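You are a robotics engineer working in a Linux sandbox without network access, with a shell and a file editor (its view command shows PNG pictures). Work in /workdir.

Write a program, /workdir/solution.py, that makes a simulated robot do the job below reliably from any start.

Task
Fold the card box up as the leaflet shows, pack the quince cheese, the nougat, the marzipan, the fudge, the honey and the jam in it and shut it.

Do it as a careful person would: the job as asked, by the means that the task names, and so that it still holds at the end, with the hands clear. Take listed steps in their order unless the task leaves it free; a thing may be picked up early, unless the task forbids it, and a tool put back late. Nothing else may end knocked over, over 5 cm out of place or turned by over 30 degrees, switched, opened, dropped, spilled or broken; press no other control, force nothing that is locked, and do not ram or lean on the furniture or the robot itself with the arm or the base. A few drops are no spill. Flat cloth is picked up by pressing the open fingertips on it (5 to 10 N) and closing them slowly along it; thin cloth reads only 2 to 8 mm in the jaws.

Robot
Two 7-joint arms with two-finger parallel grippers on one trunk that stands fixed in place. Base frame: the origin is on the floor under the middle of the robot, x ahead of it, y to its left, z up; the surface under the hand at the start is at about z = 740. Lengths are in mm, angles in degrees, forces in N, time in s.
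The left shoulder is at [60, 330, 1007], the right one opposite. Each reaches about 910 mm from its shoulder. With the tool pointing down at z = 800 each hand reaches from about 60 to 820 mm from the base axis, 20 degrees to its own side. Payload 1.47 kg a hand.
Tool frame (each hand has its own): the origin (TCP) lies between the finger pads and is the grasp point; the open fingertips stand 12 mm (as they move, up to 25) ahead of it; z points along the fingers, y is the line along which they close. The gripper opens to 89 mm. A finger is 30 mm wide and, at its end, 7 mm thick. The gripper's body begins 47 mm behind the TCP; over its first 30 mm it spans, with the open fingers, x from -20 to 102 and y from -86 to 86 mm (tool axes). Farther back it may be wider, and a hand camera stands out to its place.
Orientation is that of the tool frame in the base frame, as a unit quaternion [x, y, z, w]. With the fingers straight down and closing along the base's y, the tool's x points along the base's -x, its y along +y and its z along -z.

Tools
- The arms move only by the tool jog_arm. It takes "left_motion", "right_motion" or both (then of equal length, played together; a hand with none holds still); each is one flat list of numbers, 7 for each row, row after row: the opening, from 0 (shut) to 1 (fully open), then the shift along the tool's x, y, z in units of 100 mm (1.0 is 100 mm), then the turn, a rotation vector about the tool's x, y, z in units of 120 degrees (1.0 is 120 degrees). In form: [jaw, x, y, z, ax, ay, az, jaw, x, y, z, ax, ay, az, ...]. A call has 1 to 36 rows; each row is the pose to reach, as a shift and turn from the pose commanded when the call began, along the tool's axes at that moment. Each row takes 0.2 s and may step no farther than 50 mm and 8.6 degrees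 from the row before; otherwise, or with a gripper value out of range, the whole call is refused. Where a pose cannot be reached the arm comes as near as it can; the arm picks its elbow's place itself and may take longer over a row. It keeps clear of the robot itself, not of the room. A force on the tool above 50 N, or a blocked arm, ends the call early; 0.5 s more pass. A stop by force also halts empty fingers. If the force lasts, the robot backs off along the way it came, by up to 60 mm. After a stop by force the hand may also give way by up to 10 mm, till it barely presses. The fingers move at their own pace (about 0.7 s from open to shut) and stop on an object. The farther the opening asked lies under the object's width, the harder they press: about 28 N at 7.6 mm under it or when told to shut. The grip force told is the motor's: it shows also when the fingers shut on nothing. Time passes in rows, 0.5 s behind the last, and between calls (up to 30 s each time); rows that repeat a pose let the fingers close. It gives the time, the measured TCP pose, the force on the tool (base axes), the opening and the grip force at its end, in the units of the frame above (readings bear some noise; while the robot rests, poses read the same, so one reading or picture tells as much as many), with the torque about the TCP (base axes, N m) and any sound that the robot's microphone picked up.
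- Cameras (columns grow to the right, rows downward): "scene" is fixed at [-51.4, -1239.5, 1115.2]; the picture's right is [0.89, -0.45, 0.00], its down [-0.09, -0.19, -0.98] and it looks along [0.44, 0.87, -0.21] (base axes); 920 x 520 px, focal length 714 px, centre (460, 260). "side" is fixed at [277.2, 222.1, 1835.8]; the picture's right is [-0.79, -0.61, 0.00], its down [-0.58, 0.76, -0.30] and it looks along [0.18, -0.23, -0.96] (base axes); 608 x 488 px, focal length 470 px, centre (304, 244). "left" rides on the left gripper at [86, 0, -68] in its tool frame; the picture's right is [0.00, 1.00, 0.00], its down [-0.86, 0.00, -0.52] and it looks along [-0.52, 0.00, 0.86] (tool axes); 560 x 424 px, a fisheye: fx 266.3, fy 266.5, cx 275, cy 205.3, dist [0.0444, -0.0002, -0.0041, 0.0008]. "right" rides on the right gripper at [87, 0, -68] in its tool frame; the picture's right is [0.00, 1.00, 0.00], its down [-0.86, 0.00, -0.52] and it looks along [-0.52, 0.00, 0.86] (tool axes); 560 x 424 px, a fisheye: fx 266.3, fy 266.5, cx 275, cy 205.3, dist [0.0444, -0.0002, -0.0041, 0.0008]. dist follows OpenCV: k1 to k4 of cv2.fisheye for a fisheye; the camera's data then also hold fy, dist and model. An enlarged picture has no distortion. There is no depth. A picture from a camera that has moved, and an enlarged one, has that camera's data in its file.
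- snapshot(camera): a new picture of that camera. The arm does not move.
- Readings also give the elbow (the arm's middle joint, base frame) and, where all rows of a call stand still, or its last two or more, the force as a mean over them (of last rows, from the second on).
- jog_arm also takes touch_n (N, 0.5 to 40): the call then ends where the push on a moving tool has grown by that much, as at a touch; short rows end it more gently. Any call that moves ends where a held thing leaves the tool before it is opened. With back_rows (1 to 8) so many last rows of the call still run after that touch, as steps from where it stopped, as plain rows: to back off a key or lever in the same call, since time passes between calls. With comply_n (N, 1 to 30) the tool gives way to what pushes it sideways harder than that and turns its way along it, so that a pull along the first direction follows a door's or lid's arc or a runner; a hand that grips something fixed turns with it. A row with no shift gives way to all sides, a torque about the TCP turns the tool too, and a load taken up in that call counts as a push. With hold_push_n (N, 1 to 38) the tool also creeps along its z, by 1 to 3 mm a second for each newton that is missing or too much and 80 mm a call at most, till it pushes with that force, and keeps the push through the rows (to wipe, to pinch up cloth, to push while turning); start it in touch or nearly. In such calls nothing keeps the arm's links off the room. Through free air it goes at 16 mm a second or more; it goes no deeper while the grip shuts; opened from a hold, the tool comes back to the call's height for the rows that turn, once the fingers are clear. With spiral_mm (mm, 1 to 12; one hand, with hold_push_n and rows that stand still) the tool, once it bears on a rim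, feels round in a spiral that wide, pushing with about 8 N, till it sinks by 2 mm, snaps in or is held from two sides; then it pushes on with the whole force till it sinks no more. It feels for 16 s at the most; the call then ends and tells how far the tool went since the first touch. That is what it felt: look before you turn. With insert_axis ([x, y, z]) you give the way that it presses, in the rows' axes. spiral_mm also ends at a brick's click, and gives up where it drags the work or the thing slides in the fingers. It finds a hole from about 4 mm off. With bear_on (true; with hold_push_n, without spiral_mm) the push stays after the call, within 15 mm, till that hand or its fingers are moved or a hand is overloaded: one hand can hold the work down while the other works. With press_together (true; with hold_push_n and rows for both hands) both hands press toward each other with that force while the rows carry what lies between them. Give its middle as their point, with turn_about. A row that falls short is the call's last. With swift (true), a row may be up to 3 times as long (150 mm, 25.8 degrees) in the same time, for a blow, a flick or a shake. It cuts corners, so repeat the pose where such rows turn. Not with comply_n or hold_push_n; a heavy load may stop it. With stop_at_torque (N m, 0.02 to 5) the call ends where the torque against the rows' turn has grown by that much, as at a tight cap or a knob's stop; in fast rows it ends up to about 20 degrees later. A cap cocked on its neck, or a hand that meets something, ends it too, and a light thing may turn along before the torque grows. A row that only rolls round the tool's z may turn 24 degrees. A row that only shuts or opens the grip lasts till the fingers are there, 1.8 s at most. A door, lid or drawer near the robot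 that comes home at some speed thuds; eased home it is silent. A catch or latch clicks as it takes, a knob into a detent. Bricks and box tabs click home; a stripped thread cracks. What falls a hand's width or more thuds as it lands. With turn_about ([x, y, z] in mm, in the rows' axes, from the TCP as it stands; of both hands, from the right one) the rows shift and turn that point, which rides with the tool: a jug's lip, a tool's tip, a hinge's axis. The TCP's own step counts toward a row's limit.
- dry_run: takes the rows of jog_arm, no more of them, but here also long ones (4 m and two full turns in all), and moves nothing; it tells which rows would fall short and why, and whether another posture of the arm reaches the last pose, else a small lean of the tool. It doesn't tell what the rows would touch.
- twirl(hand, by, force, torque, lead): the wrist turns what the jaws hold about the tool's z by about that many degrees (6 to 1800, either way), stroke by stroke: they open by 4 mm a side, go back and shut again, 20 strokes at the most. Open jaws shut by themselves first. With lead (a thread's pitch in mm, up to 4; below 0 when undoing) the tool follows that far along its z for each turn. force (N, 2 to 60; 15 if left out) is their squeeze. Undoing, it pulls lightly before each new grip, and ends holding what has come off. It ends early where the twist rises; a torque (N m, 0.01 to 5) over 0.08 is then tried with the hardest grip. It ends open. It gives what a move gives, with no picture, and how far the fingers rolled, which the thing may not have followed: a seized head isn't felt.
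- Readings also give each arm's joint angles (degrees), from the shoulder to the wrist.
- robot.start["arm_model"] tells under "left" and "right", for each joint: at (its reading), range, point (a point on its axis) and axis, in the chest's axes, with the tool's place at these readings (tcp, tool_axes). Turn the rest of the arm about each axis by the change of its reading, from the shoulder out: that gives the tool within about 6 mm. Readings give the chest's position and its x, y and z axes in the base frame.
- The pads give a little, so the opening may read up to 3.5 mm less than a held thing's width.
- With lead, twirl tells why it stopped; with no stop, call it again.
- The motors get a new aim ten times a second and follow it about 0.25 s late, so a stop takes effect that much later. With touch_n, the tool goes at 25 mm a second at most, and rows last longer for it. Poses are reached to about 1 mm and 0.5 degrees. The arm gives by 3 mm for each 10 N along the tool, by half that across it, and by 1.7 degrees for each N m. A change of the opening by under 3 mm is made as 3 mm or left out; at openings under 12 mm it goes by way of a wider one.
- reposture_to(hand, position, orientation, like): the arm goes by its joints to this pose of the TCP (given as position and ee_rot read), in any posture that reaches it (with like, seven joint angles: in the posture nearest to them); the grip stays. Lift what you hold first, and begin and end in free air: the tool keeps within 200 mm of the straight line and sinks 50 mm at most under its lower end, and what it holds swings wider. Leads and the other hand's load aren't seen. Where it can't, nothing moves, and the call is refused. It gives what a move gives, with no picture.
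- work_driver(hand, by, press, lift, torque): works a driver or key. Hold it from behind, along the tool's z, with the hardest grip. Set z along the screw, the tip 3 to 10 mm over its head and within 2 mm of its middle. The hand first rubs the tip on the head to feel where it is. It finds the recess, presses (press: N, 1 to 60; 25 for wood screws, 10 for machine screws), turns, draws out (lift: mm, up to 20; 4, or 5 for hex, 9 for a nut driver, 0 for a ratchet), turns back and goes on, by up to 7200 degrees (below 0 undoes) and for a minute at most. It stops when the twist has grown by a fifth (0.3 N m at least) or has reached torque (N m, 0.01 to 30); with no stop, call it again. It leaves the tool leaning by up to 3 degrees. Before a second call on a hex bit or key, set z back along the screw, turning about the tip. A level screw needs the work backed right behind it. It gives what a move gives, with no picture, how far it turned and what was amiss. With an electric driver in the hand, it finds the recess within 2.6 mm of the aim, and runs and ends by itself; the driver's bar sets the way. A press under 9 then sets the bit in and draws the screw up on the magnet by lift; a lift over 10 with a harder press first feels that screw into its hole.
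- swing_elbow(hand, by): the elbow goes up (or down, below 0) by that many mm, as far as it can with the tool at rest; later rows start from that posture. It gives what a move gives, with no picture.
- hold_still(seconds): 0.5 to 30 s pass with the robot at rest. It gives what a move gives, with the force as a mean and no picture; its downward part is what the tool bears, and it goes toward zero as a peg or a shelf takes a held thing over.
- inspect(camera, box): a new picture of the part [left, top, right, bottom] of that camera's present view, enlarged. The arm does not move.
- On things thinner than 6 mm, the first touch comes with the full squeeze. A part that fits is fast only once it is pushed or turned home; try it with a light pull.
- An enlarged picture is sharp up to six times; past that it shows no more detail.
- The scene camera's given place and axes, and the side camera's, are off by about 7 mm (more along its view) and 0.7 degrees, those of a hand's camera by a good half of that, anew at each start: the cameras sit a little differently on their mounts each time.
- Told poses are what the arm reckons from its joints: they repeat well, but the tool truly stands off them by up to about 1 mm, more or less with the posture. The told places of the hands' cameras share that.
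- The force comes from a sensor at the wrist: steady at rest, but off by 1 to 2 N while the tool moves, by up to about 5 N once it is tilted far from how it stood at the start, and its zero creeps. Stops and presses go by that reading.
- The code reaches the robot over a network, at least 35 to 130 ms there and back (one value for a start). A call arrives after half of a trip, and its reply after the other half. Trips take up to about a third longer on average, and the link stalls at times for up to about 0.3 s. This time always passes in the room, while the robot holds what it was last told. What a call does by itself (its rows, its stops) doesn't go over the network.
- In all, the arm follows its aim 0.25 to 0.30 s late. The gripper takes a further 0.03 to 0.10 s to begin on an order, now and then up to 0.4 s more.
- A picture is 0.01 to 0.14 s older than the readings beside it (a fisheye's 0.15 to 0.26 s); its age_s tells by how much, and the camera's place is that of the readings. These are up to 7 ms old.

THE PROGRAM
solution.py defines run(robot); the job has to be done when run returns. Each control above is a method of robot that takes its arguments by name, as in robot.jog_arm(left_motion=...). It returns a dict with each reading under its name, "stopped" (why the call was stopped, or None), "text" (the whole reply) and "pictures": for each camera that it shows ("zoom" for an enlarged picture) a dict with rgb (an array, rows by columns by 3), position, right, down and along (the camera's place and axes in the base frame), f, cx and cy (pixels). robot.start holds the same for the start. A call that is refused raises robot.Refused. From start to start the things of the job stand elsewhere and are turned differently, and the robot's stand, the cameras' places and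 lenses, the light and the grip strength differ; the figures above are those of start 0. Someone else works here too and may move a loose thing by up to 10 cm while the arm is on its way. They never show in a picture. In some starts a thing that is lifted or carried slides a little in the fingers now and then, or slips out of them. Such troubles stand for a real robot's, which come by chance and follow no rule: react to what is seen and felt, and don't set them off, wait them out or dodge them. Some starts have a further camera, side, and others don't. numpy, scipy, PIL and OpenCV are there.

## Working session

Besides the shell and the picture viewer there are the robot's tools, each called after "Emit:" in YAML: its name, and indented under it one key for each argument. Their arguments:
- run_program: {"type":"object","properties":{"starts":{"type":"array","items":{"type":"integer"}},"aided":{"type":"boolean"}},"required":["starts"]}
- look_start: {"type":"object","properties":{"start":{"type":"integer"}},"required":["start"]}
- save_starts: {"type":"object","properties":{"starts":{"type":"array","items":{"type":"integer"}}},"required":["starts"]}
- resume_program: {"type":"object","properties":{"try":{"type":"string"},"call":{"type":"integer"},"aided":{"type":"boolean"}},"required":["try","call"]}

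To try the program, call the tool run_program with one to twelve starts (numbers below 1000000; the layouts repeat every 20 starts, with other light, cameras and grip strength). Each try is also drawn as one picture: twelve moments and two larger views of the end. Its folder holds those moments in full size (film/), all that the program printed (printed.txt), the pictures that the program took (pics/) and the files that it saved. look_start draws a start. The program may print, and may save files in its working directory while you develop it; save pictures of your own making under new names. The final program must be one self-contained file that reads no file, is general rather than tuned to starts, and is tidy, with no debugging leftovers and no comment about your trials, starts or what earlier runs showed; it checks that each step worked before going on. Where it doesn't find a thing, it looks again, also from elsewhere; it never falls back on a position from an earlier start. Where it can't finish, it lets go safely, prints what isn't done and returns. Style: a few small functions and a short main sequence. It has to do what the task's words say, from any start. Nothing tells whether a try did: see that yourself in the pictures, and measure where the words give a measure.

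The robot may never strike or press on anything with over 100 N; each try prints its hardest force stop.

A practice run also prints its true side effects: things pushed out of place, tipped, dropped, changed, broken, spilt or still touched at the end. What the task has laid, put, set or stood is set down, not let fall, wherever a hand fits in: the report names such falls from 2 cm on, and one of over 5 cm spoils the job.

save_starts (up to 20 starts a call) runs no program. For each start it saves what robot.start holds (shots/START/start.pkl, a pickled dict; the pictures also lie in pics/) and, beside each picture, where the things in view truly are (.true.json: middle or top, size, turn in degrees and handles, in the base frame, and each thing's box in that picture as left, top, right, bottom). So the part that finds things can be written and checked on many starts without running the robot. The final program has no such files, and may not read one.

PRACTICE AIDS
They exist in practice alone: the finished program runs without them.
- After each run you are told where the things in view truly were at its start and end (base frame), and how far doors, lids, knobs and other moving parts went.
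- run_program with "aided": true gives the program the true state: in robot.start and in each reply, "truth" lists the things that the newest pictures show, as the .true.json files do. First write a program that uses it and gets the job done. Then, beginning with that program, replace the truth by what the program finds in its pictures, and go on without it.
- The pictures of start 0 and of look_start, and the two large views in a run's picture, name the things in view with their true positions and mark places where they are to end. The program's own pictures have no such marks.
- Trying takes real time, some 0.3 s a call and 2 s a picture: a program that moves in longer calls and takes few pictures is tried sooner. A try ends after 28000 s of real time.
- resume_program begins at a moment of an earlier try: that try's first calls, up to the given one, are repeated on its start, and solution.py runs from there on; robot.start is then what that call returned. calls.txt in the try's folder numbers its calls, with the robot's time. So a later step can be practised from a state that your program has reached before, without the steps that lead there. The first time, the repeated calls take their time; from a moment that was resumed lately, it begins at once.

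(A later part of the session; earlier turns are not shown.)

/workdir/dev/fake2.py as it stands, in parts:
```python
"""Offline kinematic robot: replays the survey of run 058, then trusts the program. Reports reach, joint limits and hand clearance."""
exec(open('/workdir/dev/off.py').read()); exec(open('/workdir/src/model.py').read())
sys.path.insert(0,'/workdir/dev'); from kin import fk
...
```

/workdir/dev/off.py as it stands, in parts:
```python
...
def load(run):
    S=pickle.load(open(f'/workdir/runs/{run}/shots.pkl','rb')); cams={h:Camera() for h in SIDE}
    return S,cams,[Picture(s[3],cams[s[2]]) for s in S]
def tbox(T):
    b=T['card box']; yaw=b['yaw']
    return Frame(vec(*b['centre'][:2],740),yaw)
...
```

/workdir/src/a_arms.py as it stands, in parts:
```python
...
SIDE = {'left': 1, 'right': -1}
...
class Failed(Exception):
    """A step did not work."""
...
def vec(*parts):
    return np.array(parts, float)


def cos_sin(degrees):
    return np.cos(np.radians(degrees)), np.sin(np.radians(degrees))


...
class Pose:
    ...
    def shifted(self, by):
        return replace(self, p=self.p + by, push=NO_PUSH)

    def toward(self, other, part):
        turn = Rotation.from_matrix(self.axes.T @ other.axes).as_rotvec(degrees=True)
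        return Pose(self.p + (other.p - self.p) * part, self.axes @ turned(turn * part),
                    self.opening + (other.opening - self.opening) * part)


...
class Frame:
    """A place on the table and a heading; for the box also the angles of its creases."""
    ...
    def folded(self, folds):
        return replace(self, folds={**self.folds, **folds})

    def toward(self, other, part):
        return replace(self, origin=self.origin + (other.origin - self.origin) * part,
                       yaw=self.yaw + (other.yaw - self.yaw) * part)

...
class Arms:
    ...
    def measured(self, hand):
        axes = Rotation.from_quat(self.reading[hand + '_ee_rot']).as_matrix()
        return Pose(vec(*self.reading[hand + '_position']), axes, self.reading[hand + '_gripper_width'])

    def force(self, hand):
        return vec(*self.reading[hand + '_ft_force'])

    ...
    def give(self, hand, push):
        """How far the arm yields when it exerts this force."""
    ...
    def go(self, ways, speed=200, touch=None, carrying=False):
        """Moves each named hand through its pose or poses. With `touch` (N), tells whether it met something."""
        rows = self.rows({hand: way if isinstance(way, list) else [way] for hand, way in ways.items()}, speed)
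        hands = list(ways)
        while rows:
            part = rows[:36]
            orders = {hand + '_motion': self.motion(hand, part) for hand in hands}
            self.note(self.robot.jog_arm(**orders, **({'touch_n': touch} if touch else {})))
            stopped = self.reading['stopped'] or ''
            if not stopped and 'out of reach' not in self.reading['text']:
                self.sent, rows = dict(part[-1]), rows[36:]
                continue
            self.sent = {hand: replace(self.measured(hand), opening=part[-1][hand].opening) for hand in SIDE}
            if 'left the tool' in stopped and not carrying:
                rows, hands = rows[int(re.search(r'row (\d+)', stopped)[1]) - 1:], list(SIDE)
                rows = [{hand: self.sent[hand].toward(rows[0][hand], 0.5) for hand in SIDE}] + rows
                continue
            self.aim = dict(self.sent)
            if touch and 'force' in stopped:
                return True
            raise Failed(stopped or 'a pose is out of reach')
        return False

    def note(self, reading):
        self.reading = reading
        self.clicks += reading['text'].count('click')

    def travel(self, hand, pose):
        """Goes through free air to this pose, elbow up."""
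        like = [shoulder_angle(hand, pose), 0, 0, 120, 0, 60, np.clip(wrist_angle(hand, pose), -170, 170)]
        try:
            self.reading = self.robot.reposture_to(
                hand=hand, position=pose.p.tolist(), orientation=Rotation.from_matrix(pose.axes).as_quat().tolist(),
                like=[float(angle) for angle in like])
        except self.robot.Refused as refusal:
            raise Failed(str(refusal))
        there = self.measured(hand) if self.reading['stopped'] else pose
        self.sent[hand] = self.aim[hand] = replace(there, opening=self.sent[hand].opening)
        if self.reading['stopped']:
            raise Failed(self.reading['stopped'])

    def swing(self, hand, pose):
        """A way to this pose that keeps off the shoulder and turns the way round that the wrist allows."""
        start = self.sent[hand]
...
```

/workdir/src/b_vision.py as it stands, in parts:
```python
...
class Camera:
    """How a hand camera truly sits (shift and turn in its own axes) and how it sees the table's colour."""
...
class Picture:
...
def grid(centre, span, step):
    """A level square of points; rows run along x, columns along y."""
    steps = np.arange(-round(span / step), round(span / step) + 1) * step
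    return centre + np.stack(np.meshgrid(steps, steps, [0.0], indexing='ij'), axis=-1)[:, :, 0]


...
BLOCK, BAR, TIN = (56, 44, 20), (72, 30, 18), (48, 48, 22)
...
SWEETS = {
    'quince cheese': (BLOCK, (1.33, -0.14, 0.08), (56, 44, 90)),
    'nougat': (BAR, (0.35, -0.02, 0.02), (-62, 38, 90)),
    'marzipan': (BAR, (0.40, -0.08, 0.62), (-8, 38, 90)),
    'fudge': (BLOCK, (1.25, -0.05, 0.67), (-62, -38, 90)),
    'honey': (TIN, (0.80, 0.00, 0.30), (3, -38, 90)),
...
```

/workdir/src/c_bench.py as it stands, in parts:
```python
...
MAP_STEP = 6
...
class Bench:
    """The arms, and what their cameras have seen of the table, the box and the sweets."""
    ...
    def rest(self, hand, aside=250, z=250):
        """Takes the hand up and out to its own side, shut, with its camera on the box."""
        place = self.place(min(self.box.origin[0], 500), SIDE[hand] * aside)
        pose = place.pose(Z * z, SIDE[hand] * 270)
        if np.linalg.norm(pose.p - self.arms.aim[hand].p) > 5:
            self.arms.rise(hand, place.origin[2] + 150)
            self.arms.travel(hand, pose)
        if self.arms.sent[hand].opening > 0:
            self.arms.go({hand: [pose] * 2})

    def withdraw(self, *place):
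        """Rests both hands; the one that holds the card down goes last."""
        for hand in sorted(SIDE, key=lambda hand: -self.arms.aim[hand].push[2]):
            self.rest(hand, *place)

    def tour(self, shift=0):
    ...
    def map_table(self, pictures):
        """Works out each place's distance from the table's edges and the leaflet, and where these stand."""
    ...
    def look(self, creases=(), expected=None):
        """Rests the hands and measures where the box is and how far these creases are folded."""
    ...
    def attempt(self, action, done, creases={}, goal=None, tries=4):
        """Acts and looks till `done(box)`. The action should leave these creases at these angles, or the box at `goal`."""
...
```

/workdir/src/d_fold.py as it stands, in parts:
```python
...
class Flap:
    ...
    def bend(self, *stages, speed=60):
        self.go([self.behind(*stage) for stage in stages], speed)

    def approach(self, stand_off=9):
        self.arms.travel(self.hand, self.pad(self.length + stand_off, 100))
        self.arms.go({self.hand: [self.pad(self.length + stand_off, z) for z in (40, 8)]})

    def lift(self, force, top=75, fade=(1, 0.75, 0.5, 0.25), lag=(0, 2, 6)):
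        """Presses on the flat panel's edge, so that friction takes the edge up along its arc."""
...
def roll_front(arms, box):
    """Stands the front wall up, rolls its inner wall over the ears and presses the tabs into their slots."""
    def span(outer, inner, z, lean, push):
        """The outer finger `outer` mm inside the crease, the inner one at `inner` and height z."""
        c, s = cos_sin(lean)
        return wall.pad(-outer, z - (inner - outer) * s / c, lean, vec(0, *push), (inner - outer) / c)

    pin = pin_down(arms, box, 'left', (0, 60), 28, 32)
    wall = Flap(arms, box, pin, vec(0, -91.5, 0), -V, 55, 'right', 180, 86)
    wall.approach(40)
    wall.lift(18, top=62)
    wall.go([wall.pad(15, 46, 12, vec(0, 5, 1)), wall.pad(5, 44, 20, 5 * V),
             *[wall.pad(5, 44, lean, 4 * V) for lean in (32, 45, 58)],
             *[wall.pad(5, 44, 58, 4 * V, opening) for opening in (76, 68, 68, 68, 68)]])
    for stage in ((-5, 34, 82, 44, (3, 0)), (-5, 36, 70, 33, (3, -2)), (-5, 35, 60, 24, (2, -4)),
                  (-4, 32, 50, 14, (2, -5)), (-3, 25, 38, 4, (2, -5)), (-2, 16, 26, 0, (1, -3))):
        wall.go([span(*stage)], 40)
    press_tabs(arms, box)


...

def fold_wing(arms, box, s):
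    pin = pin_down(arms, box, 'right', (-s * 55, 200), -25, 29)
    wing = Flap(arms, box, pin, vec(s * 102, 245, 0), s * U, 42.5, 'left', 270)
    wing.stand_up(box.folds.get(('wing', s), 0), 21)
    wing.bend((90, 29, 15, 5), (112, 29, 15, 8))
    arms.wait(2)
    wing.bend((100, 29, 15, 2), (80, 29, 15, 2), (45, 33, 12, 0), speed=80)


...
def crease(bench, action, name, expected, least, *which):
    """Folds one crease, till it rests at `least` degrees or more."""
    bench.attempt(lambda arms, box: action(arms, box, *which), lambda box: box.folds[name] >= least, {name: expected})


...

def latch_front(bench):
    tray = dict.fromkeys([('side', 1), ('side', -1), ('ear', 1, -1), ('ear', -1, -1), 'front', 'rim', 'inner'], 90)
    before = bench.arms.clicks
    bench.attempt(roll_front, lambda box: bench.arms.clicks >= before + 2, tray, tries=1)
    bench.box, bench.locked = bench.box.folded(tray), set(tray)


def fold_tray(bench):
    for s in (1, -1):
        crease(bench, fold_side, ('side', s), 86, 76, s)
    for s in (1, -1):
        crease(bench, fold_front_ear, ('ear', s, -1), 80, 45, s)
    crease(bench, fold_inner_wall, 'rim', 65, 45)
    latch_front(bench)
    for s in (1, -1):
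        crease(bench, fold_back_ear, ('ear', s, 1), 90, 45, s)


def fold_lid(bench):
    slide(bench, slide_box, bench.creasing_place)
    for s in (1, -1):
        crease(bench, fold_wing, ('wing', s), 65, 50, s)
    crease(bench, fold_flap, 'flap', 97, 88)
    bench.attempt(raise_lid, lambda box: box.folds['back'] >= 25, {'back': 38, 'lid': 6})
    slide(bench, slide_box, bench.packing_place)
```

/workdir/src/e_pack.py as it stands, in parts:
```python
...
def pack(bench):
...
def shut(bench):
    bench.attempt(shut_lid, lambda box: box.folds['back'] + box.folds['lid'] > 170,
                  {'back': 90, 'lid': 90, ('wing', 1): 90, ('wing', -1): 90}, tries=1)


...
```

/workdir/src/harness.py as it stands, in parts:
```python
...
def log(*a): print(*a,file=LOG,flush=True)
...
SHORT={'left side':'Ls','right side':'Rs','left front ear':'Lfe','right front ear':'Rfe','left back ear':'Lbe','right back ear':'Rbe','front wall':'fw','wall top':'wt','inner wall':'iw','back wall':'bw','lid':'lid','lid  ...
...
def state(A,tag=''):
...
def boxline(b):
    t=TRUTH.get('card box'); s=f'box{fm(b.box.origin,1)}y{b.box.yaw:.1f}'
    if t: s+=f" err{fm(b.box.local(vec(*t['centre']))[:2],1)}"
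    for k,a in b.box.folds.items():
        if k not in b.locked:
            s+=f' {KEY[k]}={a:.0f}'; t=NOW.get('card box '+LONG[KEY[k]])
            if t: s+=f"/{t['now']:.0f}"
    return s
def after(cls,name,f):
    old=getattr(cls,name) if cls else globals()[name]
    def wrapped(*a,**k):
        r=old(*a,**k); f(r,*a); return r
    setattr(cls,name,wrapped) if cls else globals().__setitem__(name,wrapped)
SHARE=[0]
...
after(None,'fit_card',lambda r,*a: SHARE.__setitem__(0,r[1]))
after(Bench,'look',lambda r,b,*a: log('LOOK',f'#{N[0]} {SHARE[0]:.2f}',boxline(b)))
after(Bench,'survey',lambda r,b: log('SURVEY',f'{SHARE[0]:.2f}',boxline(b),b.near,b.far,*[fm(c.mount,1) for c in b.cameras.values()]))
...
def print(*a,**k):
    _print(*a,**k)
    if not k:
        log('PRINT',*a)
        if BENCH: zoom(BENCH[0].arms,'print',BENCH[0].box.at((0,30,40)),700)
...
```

```bash
cd /workdir; python3 - <<'E'
import re
p='src/a_arms.py'; s=open(p).read()
old=s[s.index("            self.sent = {hand: replace(self.measured(hand), opening=part[-1][hand].opening) for hand in SIDE}"):s.index("            if touch and 'force' in stopped:")]
new='''            self.sent = {hand: self.stopped_at(hand, part[-1][hand].opening) for hand in SIDE}
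            if 'left the tool' in stopped and not carrying:
                rows, hands = rows[int(re.search(r'row (\\d+)', stopped)[1]) - 1:], list(SIDE)
                rows = [{hand: self.sent[hand].toward(rows[0][hand], 0.5) for hand in SIDE}] + rows
                continue
            self.aim = {hand: replace(self.sent[hand], push=self.aim[hand].push * Z * 0.6) for hand in SIDE}
'''
s=s.replace(old,new)
s=s.replace('''    def note(self, reading):''','''    def stopped_at(self, hand, opening):
        """The pose that the robot commands after a stop; a pressing hand still presses a little."""
        pose = replace(self.measured(hand), opening=opening)
        return pose.shifted(self.give(hand, -self.force(hand)) * self.presses(hand))

    def presses(self, hand):
        return self.aim[hand].push[2] < -8

    def note(self, reading):''')
s=s.replace('''        if self.reading['stopped']:
            raise Failed(self.reading['stopped'])
''','''        if self.reading['stopped']:
            raise Failed(self.reading['stopped'])
        if abs(self.measured(hand).opening - pose.opening) > 4:
            self.go({hand: pose})
''')
s=s.replace('"""Goes through free air to this pose, elbow up."""','"""Goes through free air to this pose, elbow up, and sets the opening there."""')
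open(p,'w').write(s)
p='src/c_bench.py'; s=open(p).read()
s=s.replace('''        if self.arms.sent[hand].opening > 0:
            self.arms.go({hand: [pose] * 2})
''','')
s=s.replace('''        for hand in sorted(SIDE, key=lambda hand: -self.arms.aim[hand].push[2]):
            self.rest(hand, *place)
''','''        first, last = sorted(SIDE, key=lambda hand: -self.arms.aim[hand].push[2])
        if self.arms.presses(last) and self.arms.force(last)[2] < 8:
            self.arms.go({last: self.arms.aim[last]})
        self.rest(first, *place)
        self.rest(last, *place)
''')
open(p,'w').write(s)
p='src/harness.py'; s=open(p).read()
s=s.replace("after(Bench,'look',lambda r,b,*a: log('LOOK',f'#{N[0]} {SHARE[0]:.2f}',boxline(b)))","""STATES={}
def plain(f): return (f.origin.tolist(),float(f.yaw),dict(f.folds))
def save(b): return dict(box=plain(b.box),locked=set(b.locked),sweets={n:plain(f) for n,f in b.sweets.items()},room=b.room.astype(np.int16),near=float(b.near),far=float(b.far),cams={h:(c.mount.copy(),c.table_tint) for h,c in b.cameras.items()},extra={k:v for k,v in vars(b).items() if k in ('packed','sizes')})
def restore(robot):
    import base64,zlib
    s=pickle.loads(zlib.decompress(base64.b64decode(STATE))); b=Bench(robot); F=lambda t: Frame(vec(*t[0]),t[1],t[2])
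    b.box=F(s['box']); b.locked=s['locked']; b.sweets={n:F(t) for n,t in s['sweets'].items()}; b.room=s['room'].astype(np.float32); b.near=s['near']; b.far=s['far']
    for h,(m,t) in s['cams'].items(): b.cameras[h].mount=m; b.cameras[h].table_tint=t
    vars(b).update(s.get('extra',{}))
    for h in SIDE:
        if b.arms.sent[h].opening<2: b.arms.sent[h].opening=b.arms.aim[h].opening=0
    return b
def looked(r,b,*a):
    log('LOOK',f'#{N[0]} {SHARE[0]:.2f}',boxline(b)); STATES[N[0]]=save(b); pickle.dump(STATES,open('states.pkl','wb'))
after(Bench,'look',looked)""")
open(p,'w').write(s)
E
cat > dev/state.py <<'E'
# state.py RUN_start CALL -> src/state.py (bench state saved at the LOOK with that call number)
import sys,base64,zlib
run,call=sys.argv[1],int(sys.argv[2])
exec(open('/workdir/dev/off.py').read())
f=f'/workdir/runs/{run}/states.pkl'
if os.path.exists(f): s=pickle.load(open(f,'rb'))[call]
else:
    S=pickle.load(open(f'/workdir/runs/{run}/shots.pkl','rb')); k=[x for x in S if x[0]<=call][-2:]
    cams={x[2]:Camera(x[5][3],x[5][4]) for x in k}
    b=Bench.__new__(Bench); b.box=tbox(S[0][4]); b.map=grid(vec(470,-20,740),750,MAP_STEP)
    b.map_table([Picture(x[3],cams[x[2]]) for x in S[:12]]); T=k[-1][4]; x=k[-1][5]
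    s=dict(box=(x[0].tolist(),float(x[1]),dict(x[2])),locked=set(),sweets={n:([*T[n]['centre'][:2],740.],float(T[n]['yaw']+90*(SWEETS[n][0]==BAR)),{}) for n in SWEETS},room=b.room.astype(np.int16),near=float(b.near),far=float(b.far),cams={h:(c.mount,c.table_tint) for h,c in cams.items()})
print({k:v for k,v in s.items() if k in('box','near','far','locked')})
open('/workdir/src/state.py','w').write('STATE='+repr(base64.b64encode(zlib.compress(pickle.dumps(s))).decode())+'\n')
E
sed -i 's#src/harness.py src/exp.py#src/harness.py src/state.py src/exp.py#' dev/mk
python3 dev/state.py 060_start11 175; wc -c src/state.py
cat > src/exp.py <<'E'

def press_tabs(arms, box):
    def P(inward,z,opening): return box.pose((0, inward - 91.5, z), 180, opening=opening, pad=-V)
    for st in ([(-3, 20, 27), (-3, 12, 31), (-3, 8, 31)],[(-2, 8, 22)]*2,[(-2,10,14)]*2,[(0,11,8)]*2,[(3,11,0)]*3,[(3,13,0)],[(3,16,0)],[(3,19,0)],[(3,12,0)],[(-4,12,14)],[(-6,12,18)],[(-8,12,22)],[(-12,12,30)]):
        arms.go({'right':[P(*x) for x in st]},30); log('   ',st[-1],{SHORT[n[9:]]:round(t['now'],1) for n,t in NOW.items() if n[9:] in('front wall','wall top','inner wall')},arms.reading['right_gripper_force'])
def experiment(robot):
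    b=restore(robot); b.look()
    latch_front(b)
    for s in (1, -1):
        crease(b, fold_back_ear, ('ear', s, 1), 90, 45, s)
E
dev/mk exp; (while true; do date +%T; ps -eo pcpu,cmd --sort=-pcpu | sed -n 2,3p | cut -c1-90; sleep 30; done > tmp/ps.log 2>&1 &)
```

```text
Traceback (most recent call last):
  File "/workdir/dev/state.py", line 8, in <module>
    S=pickle.load(open(f'/workdir/runs/{run}/shots.pkl','rb')); k=[x for x in S if x[0]<=call][-2:]
                  ~~~~^^^^^^^^^^^^^^^^^^^^^^^^^^^^^^^^^^^^^^^
FileNotFoundError: [Errno 2] No such file or directory: '/workdir/runs/<function run at 0x7f0c58139260>/shots.pkl'
wc: src/state.py: No such file or directory
cat: src/state.py: No such file or directory
```

Emit:
resume_program:
  try: "060_start11"
  call: 175
  aided: true

```text
start 11: the program ran to its end; ended at 326 s after 0 calls; force stops 0; side effects: none; picture: runs/061_start11/film.png
truly, at the start (base frame, mm): card box middle [422.0, 18.0, 741.0], turned -1.0 degrees; quince cheese middle [314.0, 449.0, 750.0], turned 50.0 degrees; card box inside top [422.0, 19.0, 743.0], turned -1.0 degrees; nougat middle [455.0, 439.0, 749.0], turned 58.0 degrees; marzipan middle [617.0, 451.0, 749.0], turned -80.0 degrees; fudge middle [296.0, -303.0, 750.0], turned 82.0 degrees; honey middle [452.0, -295.0, 751.0], turned 9.0 degrees; jam middle [675.0, -236.0, 751.0], turned -145.0 degrees; card box inner wall middle [419.0, -157.0, 741.0], turned to -0.0 degrees (shut 90.0, open 0.0); card box wall top middle [420.0, -129.0, 741.0], turned to -0.0 degrees (shut 90.0, open 0.0); card box front wall middle [420.0, -100.0, 741.0], turned to -0.0 degrees (shut 90.0, open 0.0); card box lid middle [426.0, 247.0, 741.0], turned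 to 0.0 degrees (shut 90.0, open 0.0); card box back wall middle [424.0, 135.0, 741.0], turned to -0.0 degrees (shut 90.0, open 0.0); card box right front ear middle [552.0, -102.0, 741.0], turned to -0.0 degrees (shut 90.0, open 0.0); card box left lid wing middle [304.0, 252.0, 741.0], turned to 0.0 degrees (shut 90.0, open 0.0); card box right lid wing middle [548.0, 248.0, 741.0], turned to 0.0 degrees (shut 90.0, open 0.0)
truly, at the end (base frame, mm): card box middle [420.0, 20.0, 742.0], turned -1.0 degrees; quince cheese middle [314.0, 449.0, 750.0], turned 50.0 degrees; card box inside top [420.0, 22.0, 743.0], turned -1.0 degrees; nougat middle [455.0, 439.0, 749.0], turned 58.0 degrees; marzipan middle [617.0, 451.0, 749.0], turned -80.0 degrees; fudge middle [296.0, -303.0, 750.0], turned 82.0 degrees; honey middle [452.0, -295.0, 751.0], turned 9.0 degrees; jam middle [656.0, -303.0, 751.0], turned -174.0 degrees; card box inner wall middle [418.0, -134.0, 772.0], turned to 3.2 degrees (shut 90.0, open 0.0); card box lid middle [424.0, 249.0, 741.0], turned to -0.0 degrees (shut 90.0, open 0.0); card box lid flap middle [425.0, 357.0, 741.0], turned to 0.0 degrees (shut 90.0, open 0.0); card box left back ear middle [308.0, 138.0, 767.0], turned to -11.5 degrees (shut 90.0, open 0.0); card box back wall middle [422.0, 137.0, 741.0], turned to -0.0 degrees (shut 90.0, open 0.0); card box wall top middle [418.0, -124.0, 746.0], turned to 65.5 degrees (shut 90.0, open 0.0); card box right back ear middle [536.0, 134.0, 766.0], turned to -11.8 degrees (shut 90.0, open 0.0); card box left lid wing middle [302.0, 254.0, 742.0], turned to 0.0 degrees (shut 90.0, open 0.0)
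truly, parts that move: card box inner wall turns from 90 (shut) to 0 (open) degrees: -0 at the start, -0 to 15.5 on the way, 3.2 at the end; card box wall top turns from 90 (shut) to 0 (open) degrees: -0 at the start, -0 to 115.7 on the way, 65.5 at the end; card box front wall turns from 90 (shut) to 0 (open) degrees: -0 at the start, -0 to 1.3 on the way, 1.1 at the end; card box lid turns from 90 (shut) to 0 (open) degrees: 0 at the start, 0 to 0 on the way, -0 at the end; card box back wall turns from 90 (shut) to 0 (open) degrees: -0 at the start, -0 to -0 on the way, -0 at the end; card box right front ear turns from 90 (shut) to 0 (open) degrees: -0 at the start, -27.1 to 145.7 on the way, 81.8 at the end; card box left lid wing turns from 90 (shut) to 0 (open) degrees: 0 at the start, 0 to 0 on the way, 0 at the end; card box right lid wing turns from 90 (shut) to 0 (open) degrees: 0 at the start, 0 to 0 on the way, 0 at the end
```

```bash
cd /workdir; sed -i 's/^run,call=/RUN,call=/; s/{run}/{RUN}/g' dev/state.py; python3 dev/state.py 060_start11 175 && wc -c src/state.py && dev/mk exp; tail -8 tmp/ps.log; cat runs/061_start11/log.txt | tail -3
```

```text
{'box': ([422.1131727958751, 19.08281576193386, 740.2413601349979], -0.7744670788446926, {('side', 1): np.float64(87.10764058480278), ('side', -1): np.float64(86.73385907218136), ('ear', 1, -1): np.float64(86.38487239991872), ('ear', -1, -1): np.float64(86.38315488266345), 'rim': 65}), 'locked': set(), 'near': 236.0, 'far': 662.0}
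25009 src/state.py
 0.2 [kdamond.0]
13:36:01
 0.2 [kdamond.0]
13:36:31
                                                    ^^^^^
NameError: name 'STATE' is not defined. Did you mean: 'STATES'?
```

Emit:
resume_program:
  try: "060_start11"
  call: 175
  aided: true

```text
start 11: the program ran to its end; ended at 484 s after 80 calls; force stops 0; side effects: none; picture: runs/062_start11/film.png
truly, at the start (base frame, mm): card box middle [422.0, 18.0, 741.0], turned -1.0 degrees; quince cheese middle [314.0, 449.0, 750.0], turned 50.0 degrees; card box inside top [422.0, 19.0, 743.0], turned -1.0 degrees; nougat middle [455.0, 439.0, 749.0], turned 58.0 degrees; marzipan middle [617.0, 451.0, 749.0], turned -80.0 degrees; fudge middle [296.0, -303.0, 750.0], turned 82.0 degrees; honey middle [452.0, -295.0, 751.0], turned 9.0 degrees; jam middle [675.0, -236.0, 751.0], turned -145.0 degrees; card box inner wall middle [419.0, -157.0, 741.0], turned to -0.0 degrees (shut 90.0, open 0.0); card box wall top middle [420.0, -129.0, 741.0], turned to -0.0 degrees (shut 90.0, open 0.0); card box front wall middle [420.0, -100.0, 741.0], turned to -0.0 degrees (shut 90.0, open 0.0); card box lid middle [426.0, 247.0, 741.0], turned to 0.0 degrees (shut 90.0, open 0.0); card box back wall middle [424.0, 135.0, 741.0], turned to -0.0 degrees (shut 90.0, open 0.0); card box right front ear middle [552.0, -102.0, 741.0], turned to -0.0 degrees (shut 90.0, open 0.0); card box left lid wing middle [304.0, 252.0, 741.0], turned to 0.0 degrees (shut 90.0, open 0.0); card box right lid wing middle [548.0, 248.0, 741.0], turned to 0.0 degrees (shut 90.0, open 0.0)
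truly, at the end (base frame, mm): card box middle [418.0, 17.0, 742.0], turned -1.0 degrees; quince cheese middle [314.0, 449.0, 750.0], turned 50.0 degrees; card box inside top [418.0, 19.0, 743.0], turned -1.0 degrees; nougat middle [455.0, 439.0, 749.0], turned 58.0 degrees; marzipan middle [617.0, 451.0, 749.0], turned -80.0 degrees; fudge middle [296.0, -303.0, 750.0], turned 82.0 degrees; honey middle [452.0, -295.0, 751.0], turned 9.0 degrees; jam middle [656.0, -303.0, 751.0], turned -174.0 degrees; card box lid middle [424.0, 246.0, 741.0], turned to 0.0 degrees (shut 90.0, open 0.0); card box wall top middle [416.0, -71.0, 793.0], turned to 84.1 degrees (shut 90.0, open 0.0); card box lid flap middle [427.0, 354.0, 741.0], turned to 0.0 degrees (shut 90.0, open 0.0); card box back wall middle [421.0, 134.0, 742.0], turned to -0.0 degrees (shut 90.0, open 0.0); card box left back ear middle [342.0, 106.0, 767.0], turned to 93.1 degrees (shut 90.0, open 0.0); card box left lid wing middle [302.0, 253.0, 742.0], turned to 0.0 degrees (shut 90.0, open 0.0); card box right back ear middle [498.0, 101.0, 767.0], turned to 94.1 degrees (shut 90.0, open 0.0); card box right lid wing middle [546.0, 247.0, 742.0], turned to 0.0 degrees (shut 90.0, open 0.0)
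truly, parts that move: card box inner wall turns from 90 (shut) to 0 (open) degrees: -0 at the start, -0 to 108.7 on the way, 95.1 at the end; card box wall top turns from 90 (shut) to 0 (open) degrees: -0 at the start, -0 to 97.9 on the way, 84.1 at the end; card box front wall turns from 90 (shut) to 0 (open) degrees: -0 at the start, -0 to 89.9 on the way, 89.5 at the end; card box lid turns from 90 (shut) to 0 (open) degrees: 0 at the start, 0 to 0 on the way, 0 at the end; card box back wall turns from 90 (shut) to 0 (open) degrees: -0 at the start, -0.1 to 1.4 on the way, -0 at the end; card box right front ear turns from 90 (shut) to 0 (open) degrees: -0 at the start, -0 to 92.3 on the way, 89.6 at the end; card box left lid wing turns from 90 (shut) to 0 (open) degrees: 0 at the start, 0 to 0 on the way, 0 at the end; card box right lid wing turns from 90 (shut) to 0 (open) degrees: 0 at the start, 0 to 0 on the way, 0 at the end
```

```bash
cd /workdir; dev/lg 062 . 200; grep -B1 -A1 -E "^ *[0-9]{2,3}\.[0-9] " tmp/ps.log | tail -12
```

```text
LOOK #4 0.89 box(421.3,19.6,740.2)y-0.9 err(-1.3,0.4) Rs=87 Ls=87 Rfe=90 Lfe=90 wt=74/66
#5 pin_down:724 T | (420,20)y-1 Lbe=-12 Lfe=82 Ls=86 Rbe=-12 Rfe=82 Rs=86 | L:w0 R:w0 
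#7 pin_down:726 | (420,20)y-1  | L:e(-1,0,-2)F(-1,0,15)w0 R:w0 
#11 approach:768 | (420,20)y-1 iw=3 wt=66 | L:F(-2,-2,30)w0 R:w86 
#13 lift:774 | (420,20)y-1 iw=5 wt=87 | L:F(-1,9,31)w0 R:e(0,5,0)F(2,-10,1)w88 
#14 lift:782 | (420,20)y-1 fw=64 iw=3 Lfe=85 Rfe=85 wt=70 | L:F(-2,4,32)w0 R:F(1,-5,3)w87 
#15 roll_front:859 | (420,20)y-1 fw=86 Lfe=92 Rfe=92 wt=63 | L:F(-1,2,31)w0 R:e(0,2,2)F(0,-2,2)w68 
#16 roll_front:864 | (420,20)y-1 fw=84 Lfe=89 Rfe=89 | L:F(-2,0,31)w0 R:F(1,-2,1)w54 
#17 roll_front:864 | (420,20)y-1 iw=6 wt=69 | L:F(-1,0,30)w0 R:e(-1,1,0)F(1,-2,1)w50 
#18 roll_front:864 | (420,20)y-1 wt=82 | L:F(-1,0,30)w0 R:F(1,-1,2)w44 
#20 roll_front:864 | (420,21)y-1 iw=8 wt=95 | L:F(-2,3,32)w0 R:e(-1,1,-2)F(0,0,3)w36 
#21 roll_front:864 | (420,21)y-1 fw=88 iw=25 wt=98 | L:F(-2,2,32)w0 R:e(-1,2,1)F(-1,-1,9)w29 
#22 roll_front:864 | (420,21)y-1 iw=56 | L:F(-1,2,31)w0 R:e(1,2,3)F(-1,0,11)w20 
#23 press_tabs:1345 | (420,21)y-1  | L:F(-2,1,34)w0 R:e(1,2,2)F(1,0,5)w30 
    (-3, 8, 31) {'iw': 56.3, 'fw': 88.8, 'wt': 97.7} 2.2
#24 press_tabs:1345 | (420,20)y-1 iw=63 | L:F(-2,1,34)w0 R:e(1,3,1)F(1,2,3)w26 
    (-2, 8, 22) {'iw': 62.6, 'fw': 88.8, 'wt': 96.8} 7.9
#25 press_tabs:1345 | (420,20)y-1 iw=78 wt=86 | L:F(-2,1,34)w0 R:e(1,5,-1)F(4,8,-3)w22 
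    (-2, 10, 14) {'iw': 78.5, 'fw': 88.7, 'wt': 85.9} 22.3
#26 press_tabs:1345 | (420,20)y-1 iw=88 wt=80 | L:F(-1,1,31)w0 R:e(0,4,-1)F(2,7,-4)w19 
    (0, 11, 8) {'iw': 88.0, 'fw': 88.8, 'wt': 79.7} 21.3
#27 press_tabs:1345 | (420,20)y-1 iw=104 wt=70 | L:F(-1,0,32)w0 R:e(0,2,-1)F(2,4,-2)w14 
    (3, 11, 0) {'iw': 104.5, 'fw': 89.5, 'wt': 70.2} 22.0
#28 press_tabs:1345 | (420,20)y-1 fw=90 iw=109 | L:F(-1,0,31)w0 R:e(0,1,-3)F(3,2,-5)w9 
    (3, 13, 0) {'iw': 108.7, 'fw': 89.9, 'wt': 71.4} 25.4
#29 press_tabs:1345 | (420,20)y-1 TILT1  | L:F(-1,0,32)w0 R:e(0,1,-4)F(4,5,-7)w9 
    (3, 16, 0) {'iw': 108.6, 'fw': 89.9, 'wt': 71.6} 25.2
#30 press_tabs:1345 | (420,19)y-1 TILT1  | L:F(-2,0,33)w0 R:e(0,1,-5)F(4,6,-8)w10 
    (3, 19, 0) {'iw': 108.6, 'fw': 89.9, 'wt': 71.5} 25.3
#31 press_tabs:1345 | (420,19)y-1 wt=72 | L:F(-1,0,31)w0 R:e(-1,0,-2)F(0,2,-4)w9 
    (3, 12, 0) {'iw': 107.7, 'fw': 89.9, 'wt': 72.5} 25.2
#32 press_tabs:1345 | (420,19)y-1 iw=98 wt=81 | L:F(-1,0,31)w0 R:w14  heard: click, click
    (-4, 12, 14) {'iw': 98.2, 'fw': 89.5, 'wt': 80.9} 0.2
#33 press_tabs:1345 | (420,19)y-1  | L:F(-1,0,31)w0 R:w18 
    (-6, 12, 18) {'iw': 98.2, 'fw': 89.5, 'wt': 80.9} 0.1
#34 press_tabs:1345 | (420,19)y-1  | L:F(-1,0,31)w0 R:w22 
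    (-8, 12, 22) {'iw': 98.2, 'fw': 89.5, 'wt': 80.9} 0.1
#35 press_tabs:1345 | (420,19)y-1  | L:F(-1,0,31)w0 R:w30 
    (-12, 12, 30) {'iw': 98.2, 'fw': 89.5, 'wt': 80.9} 0.1
#36 rest:575 | (420,19)y-1 Ls=90 Rs=90 | L:F(-1,0,31)w0 R:w30 
LOOK #44 0.91 box(420.3,19.7,740.2)y-1.3 err(-1.3,0.2) Rs=91 Ls=91 Rfe=90 Lfe=90 wt=91/81 fw=91 iw=90
#45 take_front:705 T | (419,20)y-1  | L:w0 R:w0 
#46 take_front:706 | (419,19)y-1  | L:w0 R:w10 
#47 take_front:709 | (420,20)y-1  | L:w0 R:F(1,0,14)w10 
#48 fold_ear:818 T | (420,20)y-1  | L:w0 R:F(0,0,13)w10 
#49 fold_ear:819 | (420,20)y-1  | L:w0 R:F(0,0,14)w10 
#50 fold_ear:820 | (420,19)y-1 Rbe=159 | L:F(0,1,-1)w18 R:F(1,0,12)w10 
#51 fold_ear:823 W | (420,19)y-1  | L:w18 R:e(0,-1,-1)F(1,0,12)w10 
#52 fold_ear:824 | (420,19)y-1 Rbe=94 | L:w25 R:e(0,-1,-1)F(1,0,12)w10 
#53 fold_ear:825 | (420,19)y-1  | L:w0 R:e(0,-1,-2)F(1,0,12)w10 
#54 rest:575 | (420,19)y-1  | L:w0 R:e(0,-1,-2)F(1,0,11)w10 
#55 rest:576 T | (420,19)y-1  | L:w0 R:e(0,-1,-2)F(1,0,11)w10 
#56 rest:575 | (419,18)y-2 iw=97 wt=82 | L:w0 R:w23 
LOOK #62 0.95 box(419.6,18.2,740.2)y-1.6 err(-0.6,-0.2) Rbe=91/94
#63 take_front:705 T | (419,18)y-2  | L:w0 R:w0 
#64 take_front:706 | (419,18)y-1  | L:w0 R:w10 
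#65 take_front:709 | (419,18)y-1  | L:w0 R:F(1,1,15)w10 
#66 fold_ear:818 T | (419,18)y-1  | L:w0 R:F(1,1,14)w10 
#67 fold_ear:819 | (419,18)y-1  | L:w0 R:F(0,1,13)w10 
#68 fold_ear:820 | (419,18)y-1 Lbe=157 | L:F(0,1,0)w18 R:F(0,0,12)w10 
#69 fold_ear:823 W | (419,18)y-1  | L:w18 R:F(0,0,12)w10 
#70 fold_ear:824 | (419,18)y-1 Lbe=93 | L:w25 R:F(1,0,13)w10 
#71 fold_ear:825 | (419,18)y-1  | L:w0 R:F(1,0,13)w10 
#73 rest:576 T | (419,18)y-1  | L:w0 R:e(0,0,-2)F(1,0,13)w10 
#74 rest:575 | (418,17)y-1 wt=84 | L:w0 R:w23 
LOOK #80 0.97 box(419.0,16.9,740.2)y-1.5 err(-1.0,0.1) Rbe=92/94 Lbe=90/93
13:22:00
```

```bash
cd /workdir; pkill -f "ps.log" ; pkill -f "sleep 30"; tail -2 runs/062_start11/calls.txt; python3 - <<'E'
p='src/d_fold.py'; s=open(p).read()
old=s[s.index("def press_tabs(arms, box):"):s.index("def fold_wing(")]
new='''def press_tabs(arms, box):
    """Pinches the double wall low down, draws it up a little and eases off, till the tabs click home."""
    def go(*stages):
        arms.go({'right': [box.pose((0, inward - 91.5, z), 180, opening=opening, pad=-V)
                           for inward, z, opening in stages]}, 30)

    clicks = arms.clicks
    go((-3, 20, 27), (-3, 12, 31), (-3, 8, 31), *[(-2, 8, 22)] * 2, *[(0, 9, 14)] * 2, *[(3, 10, 8)] * 2)
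    for _ in range(4):
        go(*[(3, 10, 0)] * 3, *[(3, 13, 0)] * 2, *[(3, 17, 0)] * 2, (3, 12, 0))
        go(*[(-4, 12, 14)] * 3, *[(-6, 12, 18)] * 2)
        if arms.clicks > clicks:
            break
    go(*[(-12, 14, 30)] * 2)


'''
s=s.replace(old,new)
s=s.replace('''    wall.approach(40)
    wall.lift(18, top=62)
''','''    angle = box.folds.get('front', 0)
    if angle < 30:
        wall.approach(40)
        wall.lift(18, top=62)
    else:
        wall.approach(55 * cos_sin(angle)[0] - 38)
        wall.bend((angle - 10, 36, 5, 0), (70, 44, 8, 4))
''')
old=s[s.index("def latch_front(bench):"):s.index("def fold_tray(")]
new='''def latch_front(bench):
    wall = dict.fromkeys(['front', 'rim', 'inner'], 90)
    bench.attempt(roll_front, lambda box: box.folds['front'] > 80 and box.folds['rim'] + box.folds['inner'] > 150, wall)
    bench.locked = {*wall, ('side', 1), ('side', -1), ('ear', 1, -1), ('ear', -1, -1)}
    bench.box = bench.box.folded(dict.fromkeys(bench.locked, 90))


'''
s=s.replace(old,new)
open(p,'w').write(s)
E
python3 dev/state.py 062_start11 80; cat > src/exp.py <<'E'

def experiment(robot):
    b=restore(robot)
    fold_lid(b)
E
dev/mk exp
```

```text
254 484.3 s hold_still
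255 484.3 s snapshot
{'box': ([418.96379141500535, 16.879402624255782, 740.2413601349979], -1.5352314143836912, {('side', 1): 90, ('side', -1): 90, ('ear', 1, -1): 90, ('ear', -1, -1): 90, 'rim': 90, 'front': 90, 'inner': 90, ('ear', 1, 1): np.float64(91.77682565233182), ('ear', -1, 1): np.float64(90.30901075455135)}), 'locked': {('ear', 1, -1), ('ear', -1, -1), ('side', 1), 'rim', 'front', ('side', -1), 'inner'}, 'near': 236.0, 'far': 662.0}
```

```bash
cd /workdir; cat > src/exp.py <<'E'

def experiment(robot):
    b=restore(robot)
    try:
        fold_lid(b); pack(b); shut(b)
    except Failed as f: print('FAILED',f)
E
dev/mk exp
```

```text
(no output)
```

Emit:
resume_program:
  try: "062_start11"
  call: 255
  aided: true

```text
start 11: the program ran to its end; ended at 1297 s after 454 calls; force stops 0; side effects: none; picture: runs/063_start11/film.png
truly, at the start (base frame, mm): card box middle [422.0, 18.0, 741.0], turned -1.0 degrees; quince cheese middle [314.0, 449.0, 750.0], turned 50.0 degrees; card box inside top [422.0, 19.0, 743.0], turned -1.0 degrees; nougat middle [455.0, 439.0, 749.0], turned 58.0 degrees; marzipan middle [617.0, 451.0, 749.0], turned -80.0 degrees; fudge middle [296.0, -303.0, 750.0], turned 82.0 degrees; honey middle [452.0, -295.0, 751.0], turned 9.0 degrees; jam middle [675.0, -236.0, 751.0], turned -145.0 degrees; card box inner wall middle [419.0, -157.0, 741.0], turned to -0.0 degrees (shut 90.0, open 0.0); card box wall top middle [420.0, -129.0, 741.0], turned to -0.0 degrees (shut 90.0, open 0.0); card box front wall middle [420.0, -100.0, 741.0], turned to -0.0 degrees (shut 90.0, open 0.0); card box lid middle [426.0, 247.0, 741.0], turned to 0.0 degrees (shut 90.0, open 0.0); card box back wall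 middle [424.0, 135.0, 741.0], turned to -0.0 degrees (shut 90.0, open 0.0); card box right front ear middle [552.0, -102.0, 741.0], turned to -0.0 degrees (shut 90.0, open 0.0); card box left lid wing middle [304.0, 252.0, 741.0], turned to 0.0 degrees (shut 90.0, open 0.0); card box right lid wing middle [548.0, 248.0, 741.0], turned to 0.0 degrees (shut 90.0, open 0.0)
truly, at the end (base frame, mm): card box middle [366.0, 20.0, 741.0], turned -90.0 degrees; quince cheese middle [405.0, -36.0, 753.0], turned 0.0 degrees; card box inside top [368.0, 20.0, 743.0], turned -90.0 degrees; nougat middle [397.0, 84.0, 752.0], turned -91.0 degrees; marzipan middle [405.0, 29.0, 752.0], turned 90.0 degrees; fudge middle [330.0, 15.0, 775.0], turned -180.0 degrees; honey middle [328.0, 16.0, 754.0], turned 69.0 degrees; jam middle [328.0, -40.0, 754.0], turned 156.0 degrees; card box left lid wing middle [367.0, 123.0, 773.0], turned to 88.2 degrees (shut 90.0, open 0.0); card box left side middle [366.0, 126.0, 767.0], turned to 91.1 degrees (shut 90.0, open 0.0); card box right lid wing middle [367.0, -83.0, 773.0], turned to 88.2 degrees (shut 90.0, open 0.0); card box right side middle [366.0, -86.0, 767.0], turned to 91.0 degrees (shut 90.0, open 0.0); card box left back ear middle [452.0, 98.0, 766.0], turned to 93.4 degrees (shut 90.0, open 0.0); card box left front ear middle [277.0, 97.0, 766.0], turned to 89.6 degrees (shut 90.0, open 0.0); card box lid middle [370.0, 20.0, 793.0], turned to 88.8 degrees (shut 90.0, open 0.0); card box right back ear middle [452.0, -57.0, 766.0], turned to 94.2 degrees (shut 90.0, open 0.0)
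truly, parts that move: card box inner wall turns from 90 (shut) to 0 (open) degrees: -0 at the start, -0 to 108.7 on the way, 91.2 at the end; card box wall top turns from 90 (shut) to 0 (open) degrees: -0 at the start, -0 to 97.9 on the way, 88 at the end; card box front wall turns from 90 (shut) to 0 (open) degrees: -0 at the start, -0 to 90.3 on the way, 89.4 at the end; card box lid turns from 90 (shut) to 0 (open) degrees: 0 at the start, -1 to 88.8 on the way, 88.8 at the end; card box back wall turns from 90 (shut) to 0 (open) degrees: -0 at the start, -0.1 to 79 on the way, 79 at the end; card box right front ear turns from 90 (shut) to 0 (open) degrees: -0 at the start, -0 to 92.3 on the way, 89.6 at the end; card box left lid wing turns from 90 (shut) to 0 (open) degrees: 0 at the start, 0 to 112.4 on the way, 88.2 at the end; card box right lid wing turns from 90 (shut) to 0 (open) degrees: 0 at the start, 0 to 115.3 on the way, 88.2 at the end
Interrupted: stopped in row 8 (left hand): the held thing left the tool; the commanded pose is now the measured one
Interrupted: stopped in row 19 (left hand): the held thing left the tool; the commanded pose is now the measured one
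Interrupted: the fudge was not gripped squarely
Interrupted: the fudge slipped out
Interrupted: stopped in row 9 (right hand): the held thing left the tool; the commanded pose is now the measured one
Interrupted: the fudge was not gripped squarely
Interrupted: the fudge slipped out
```

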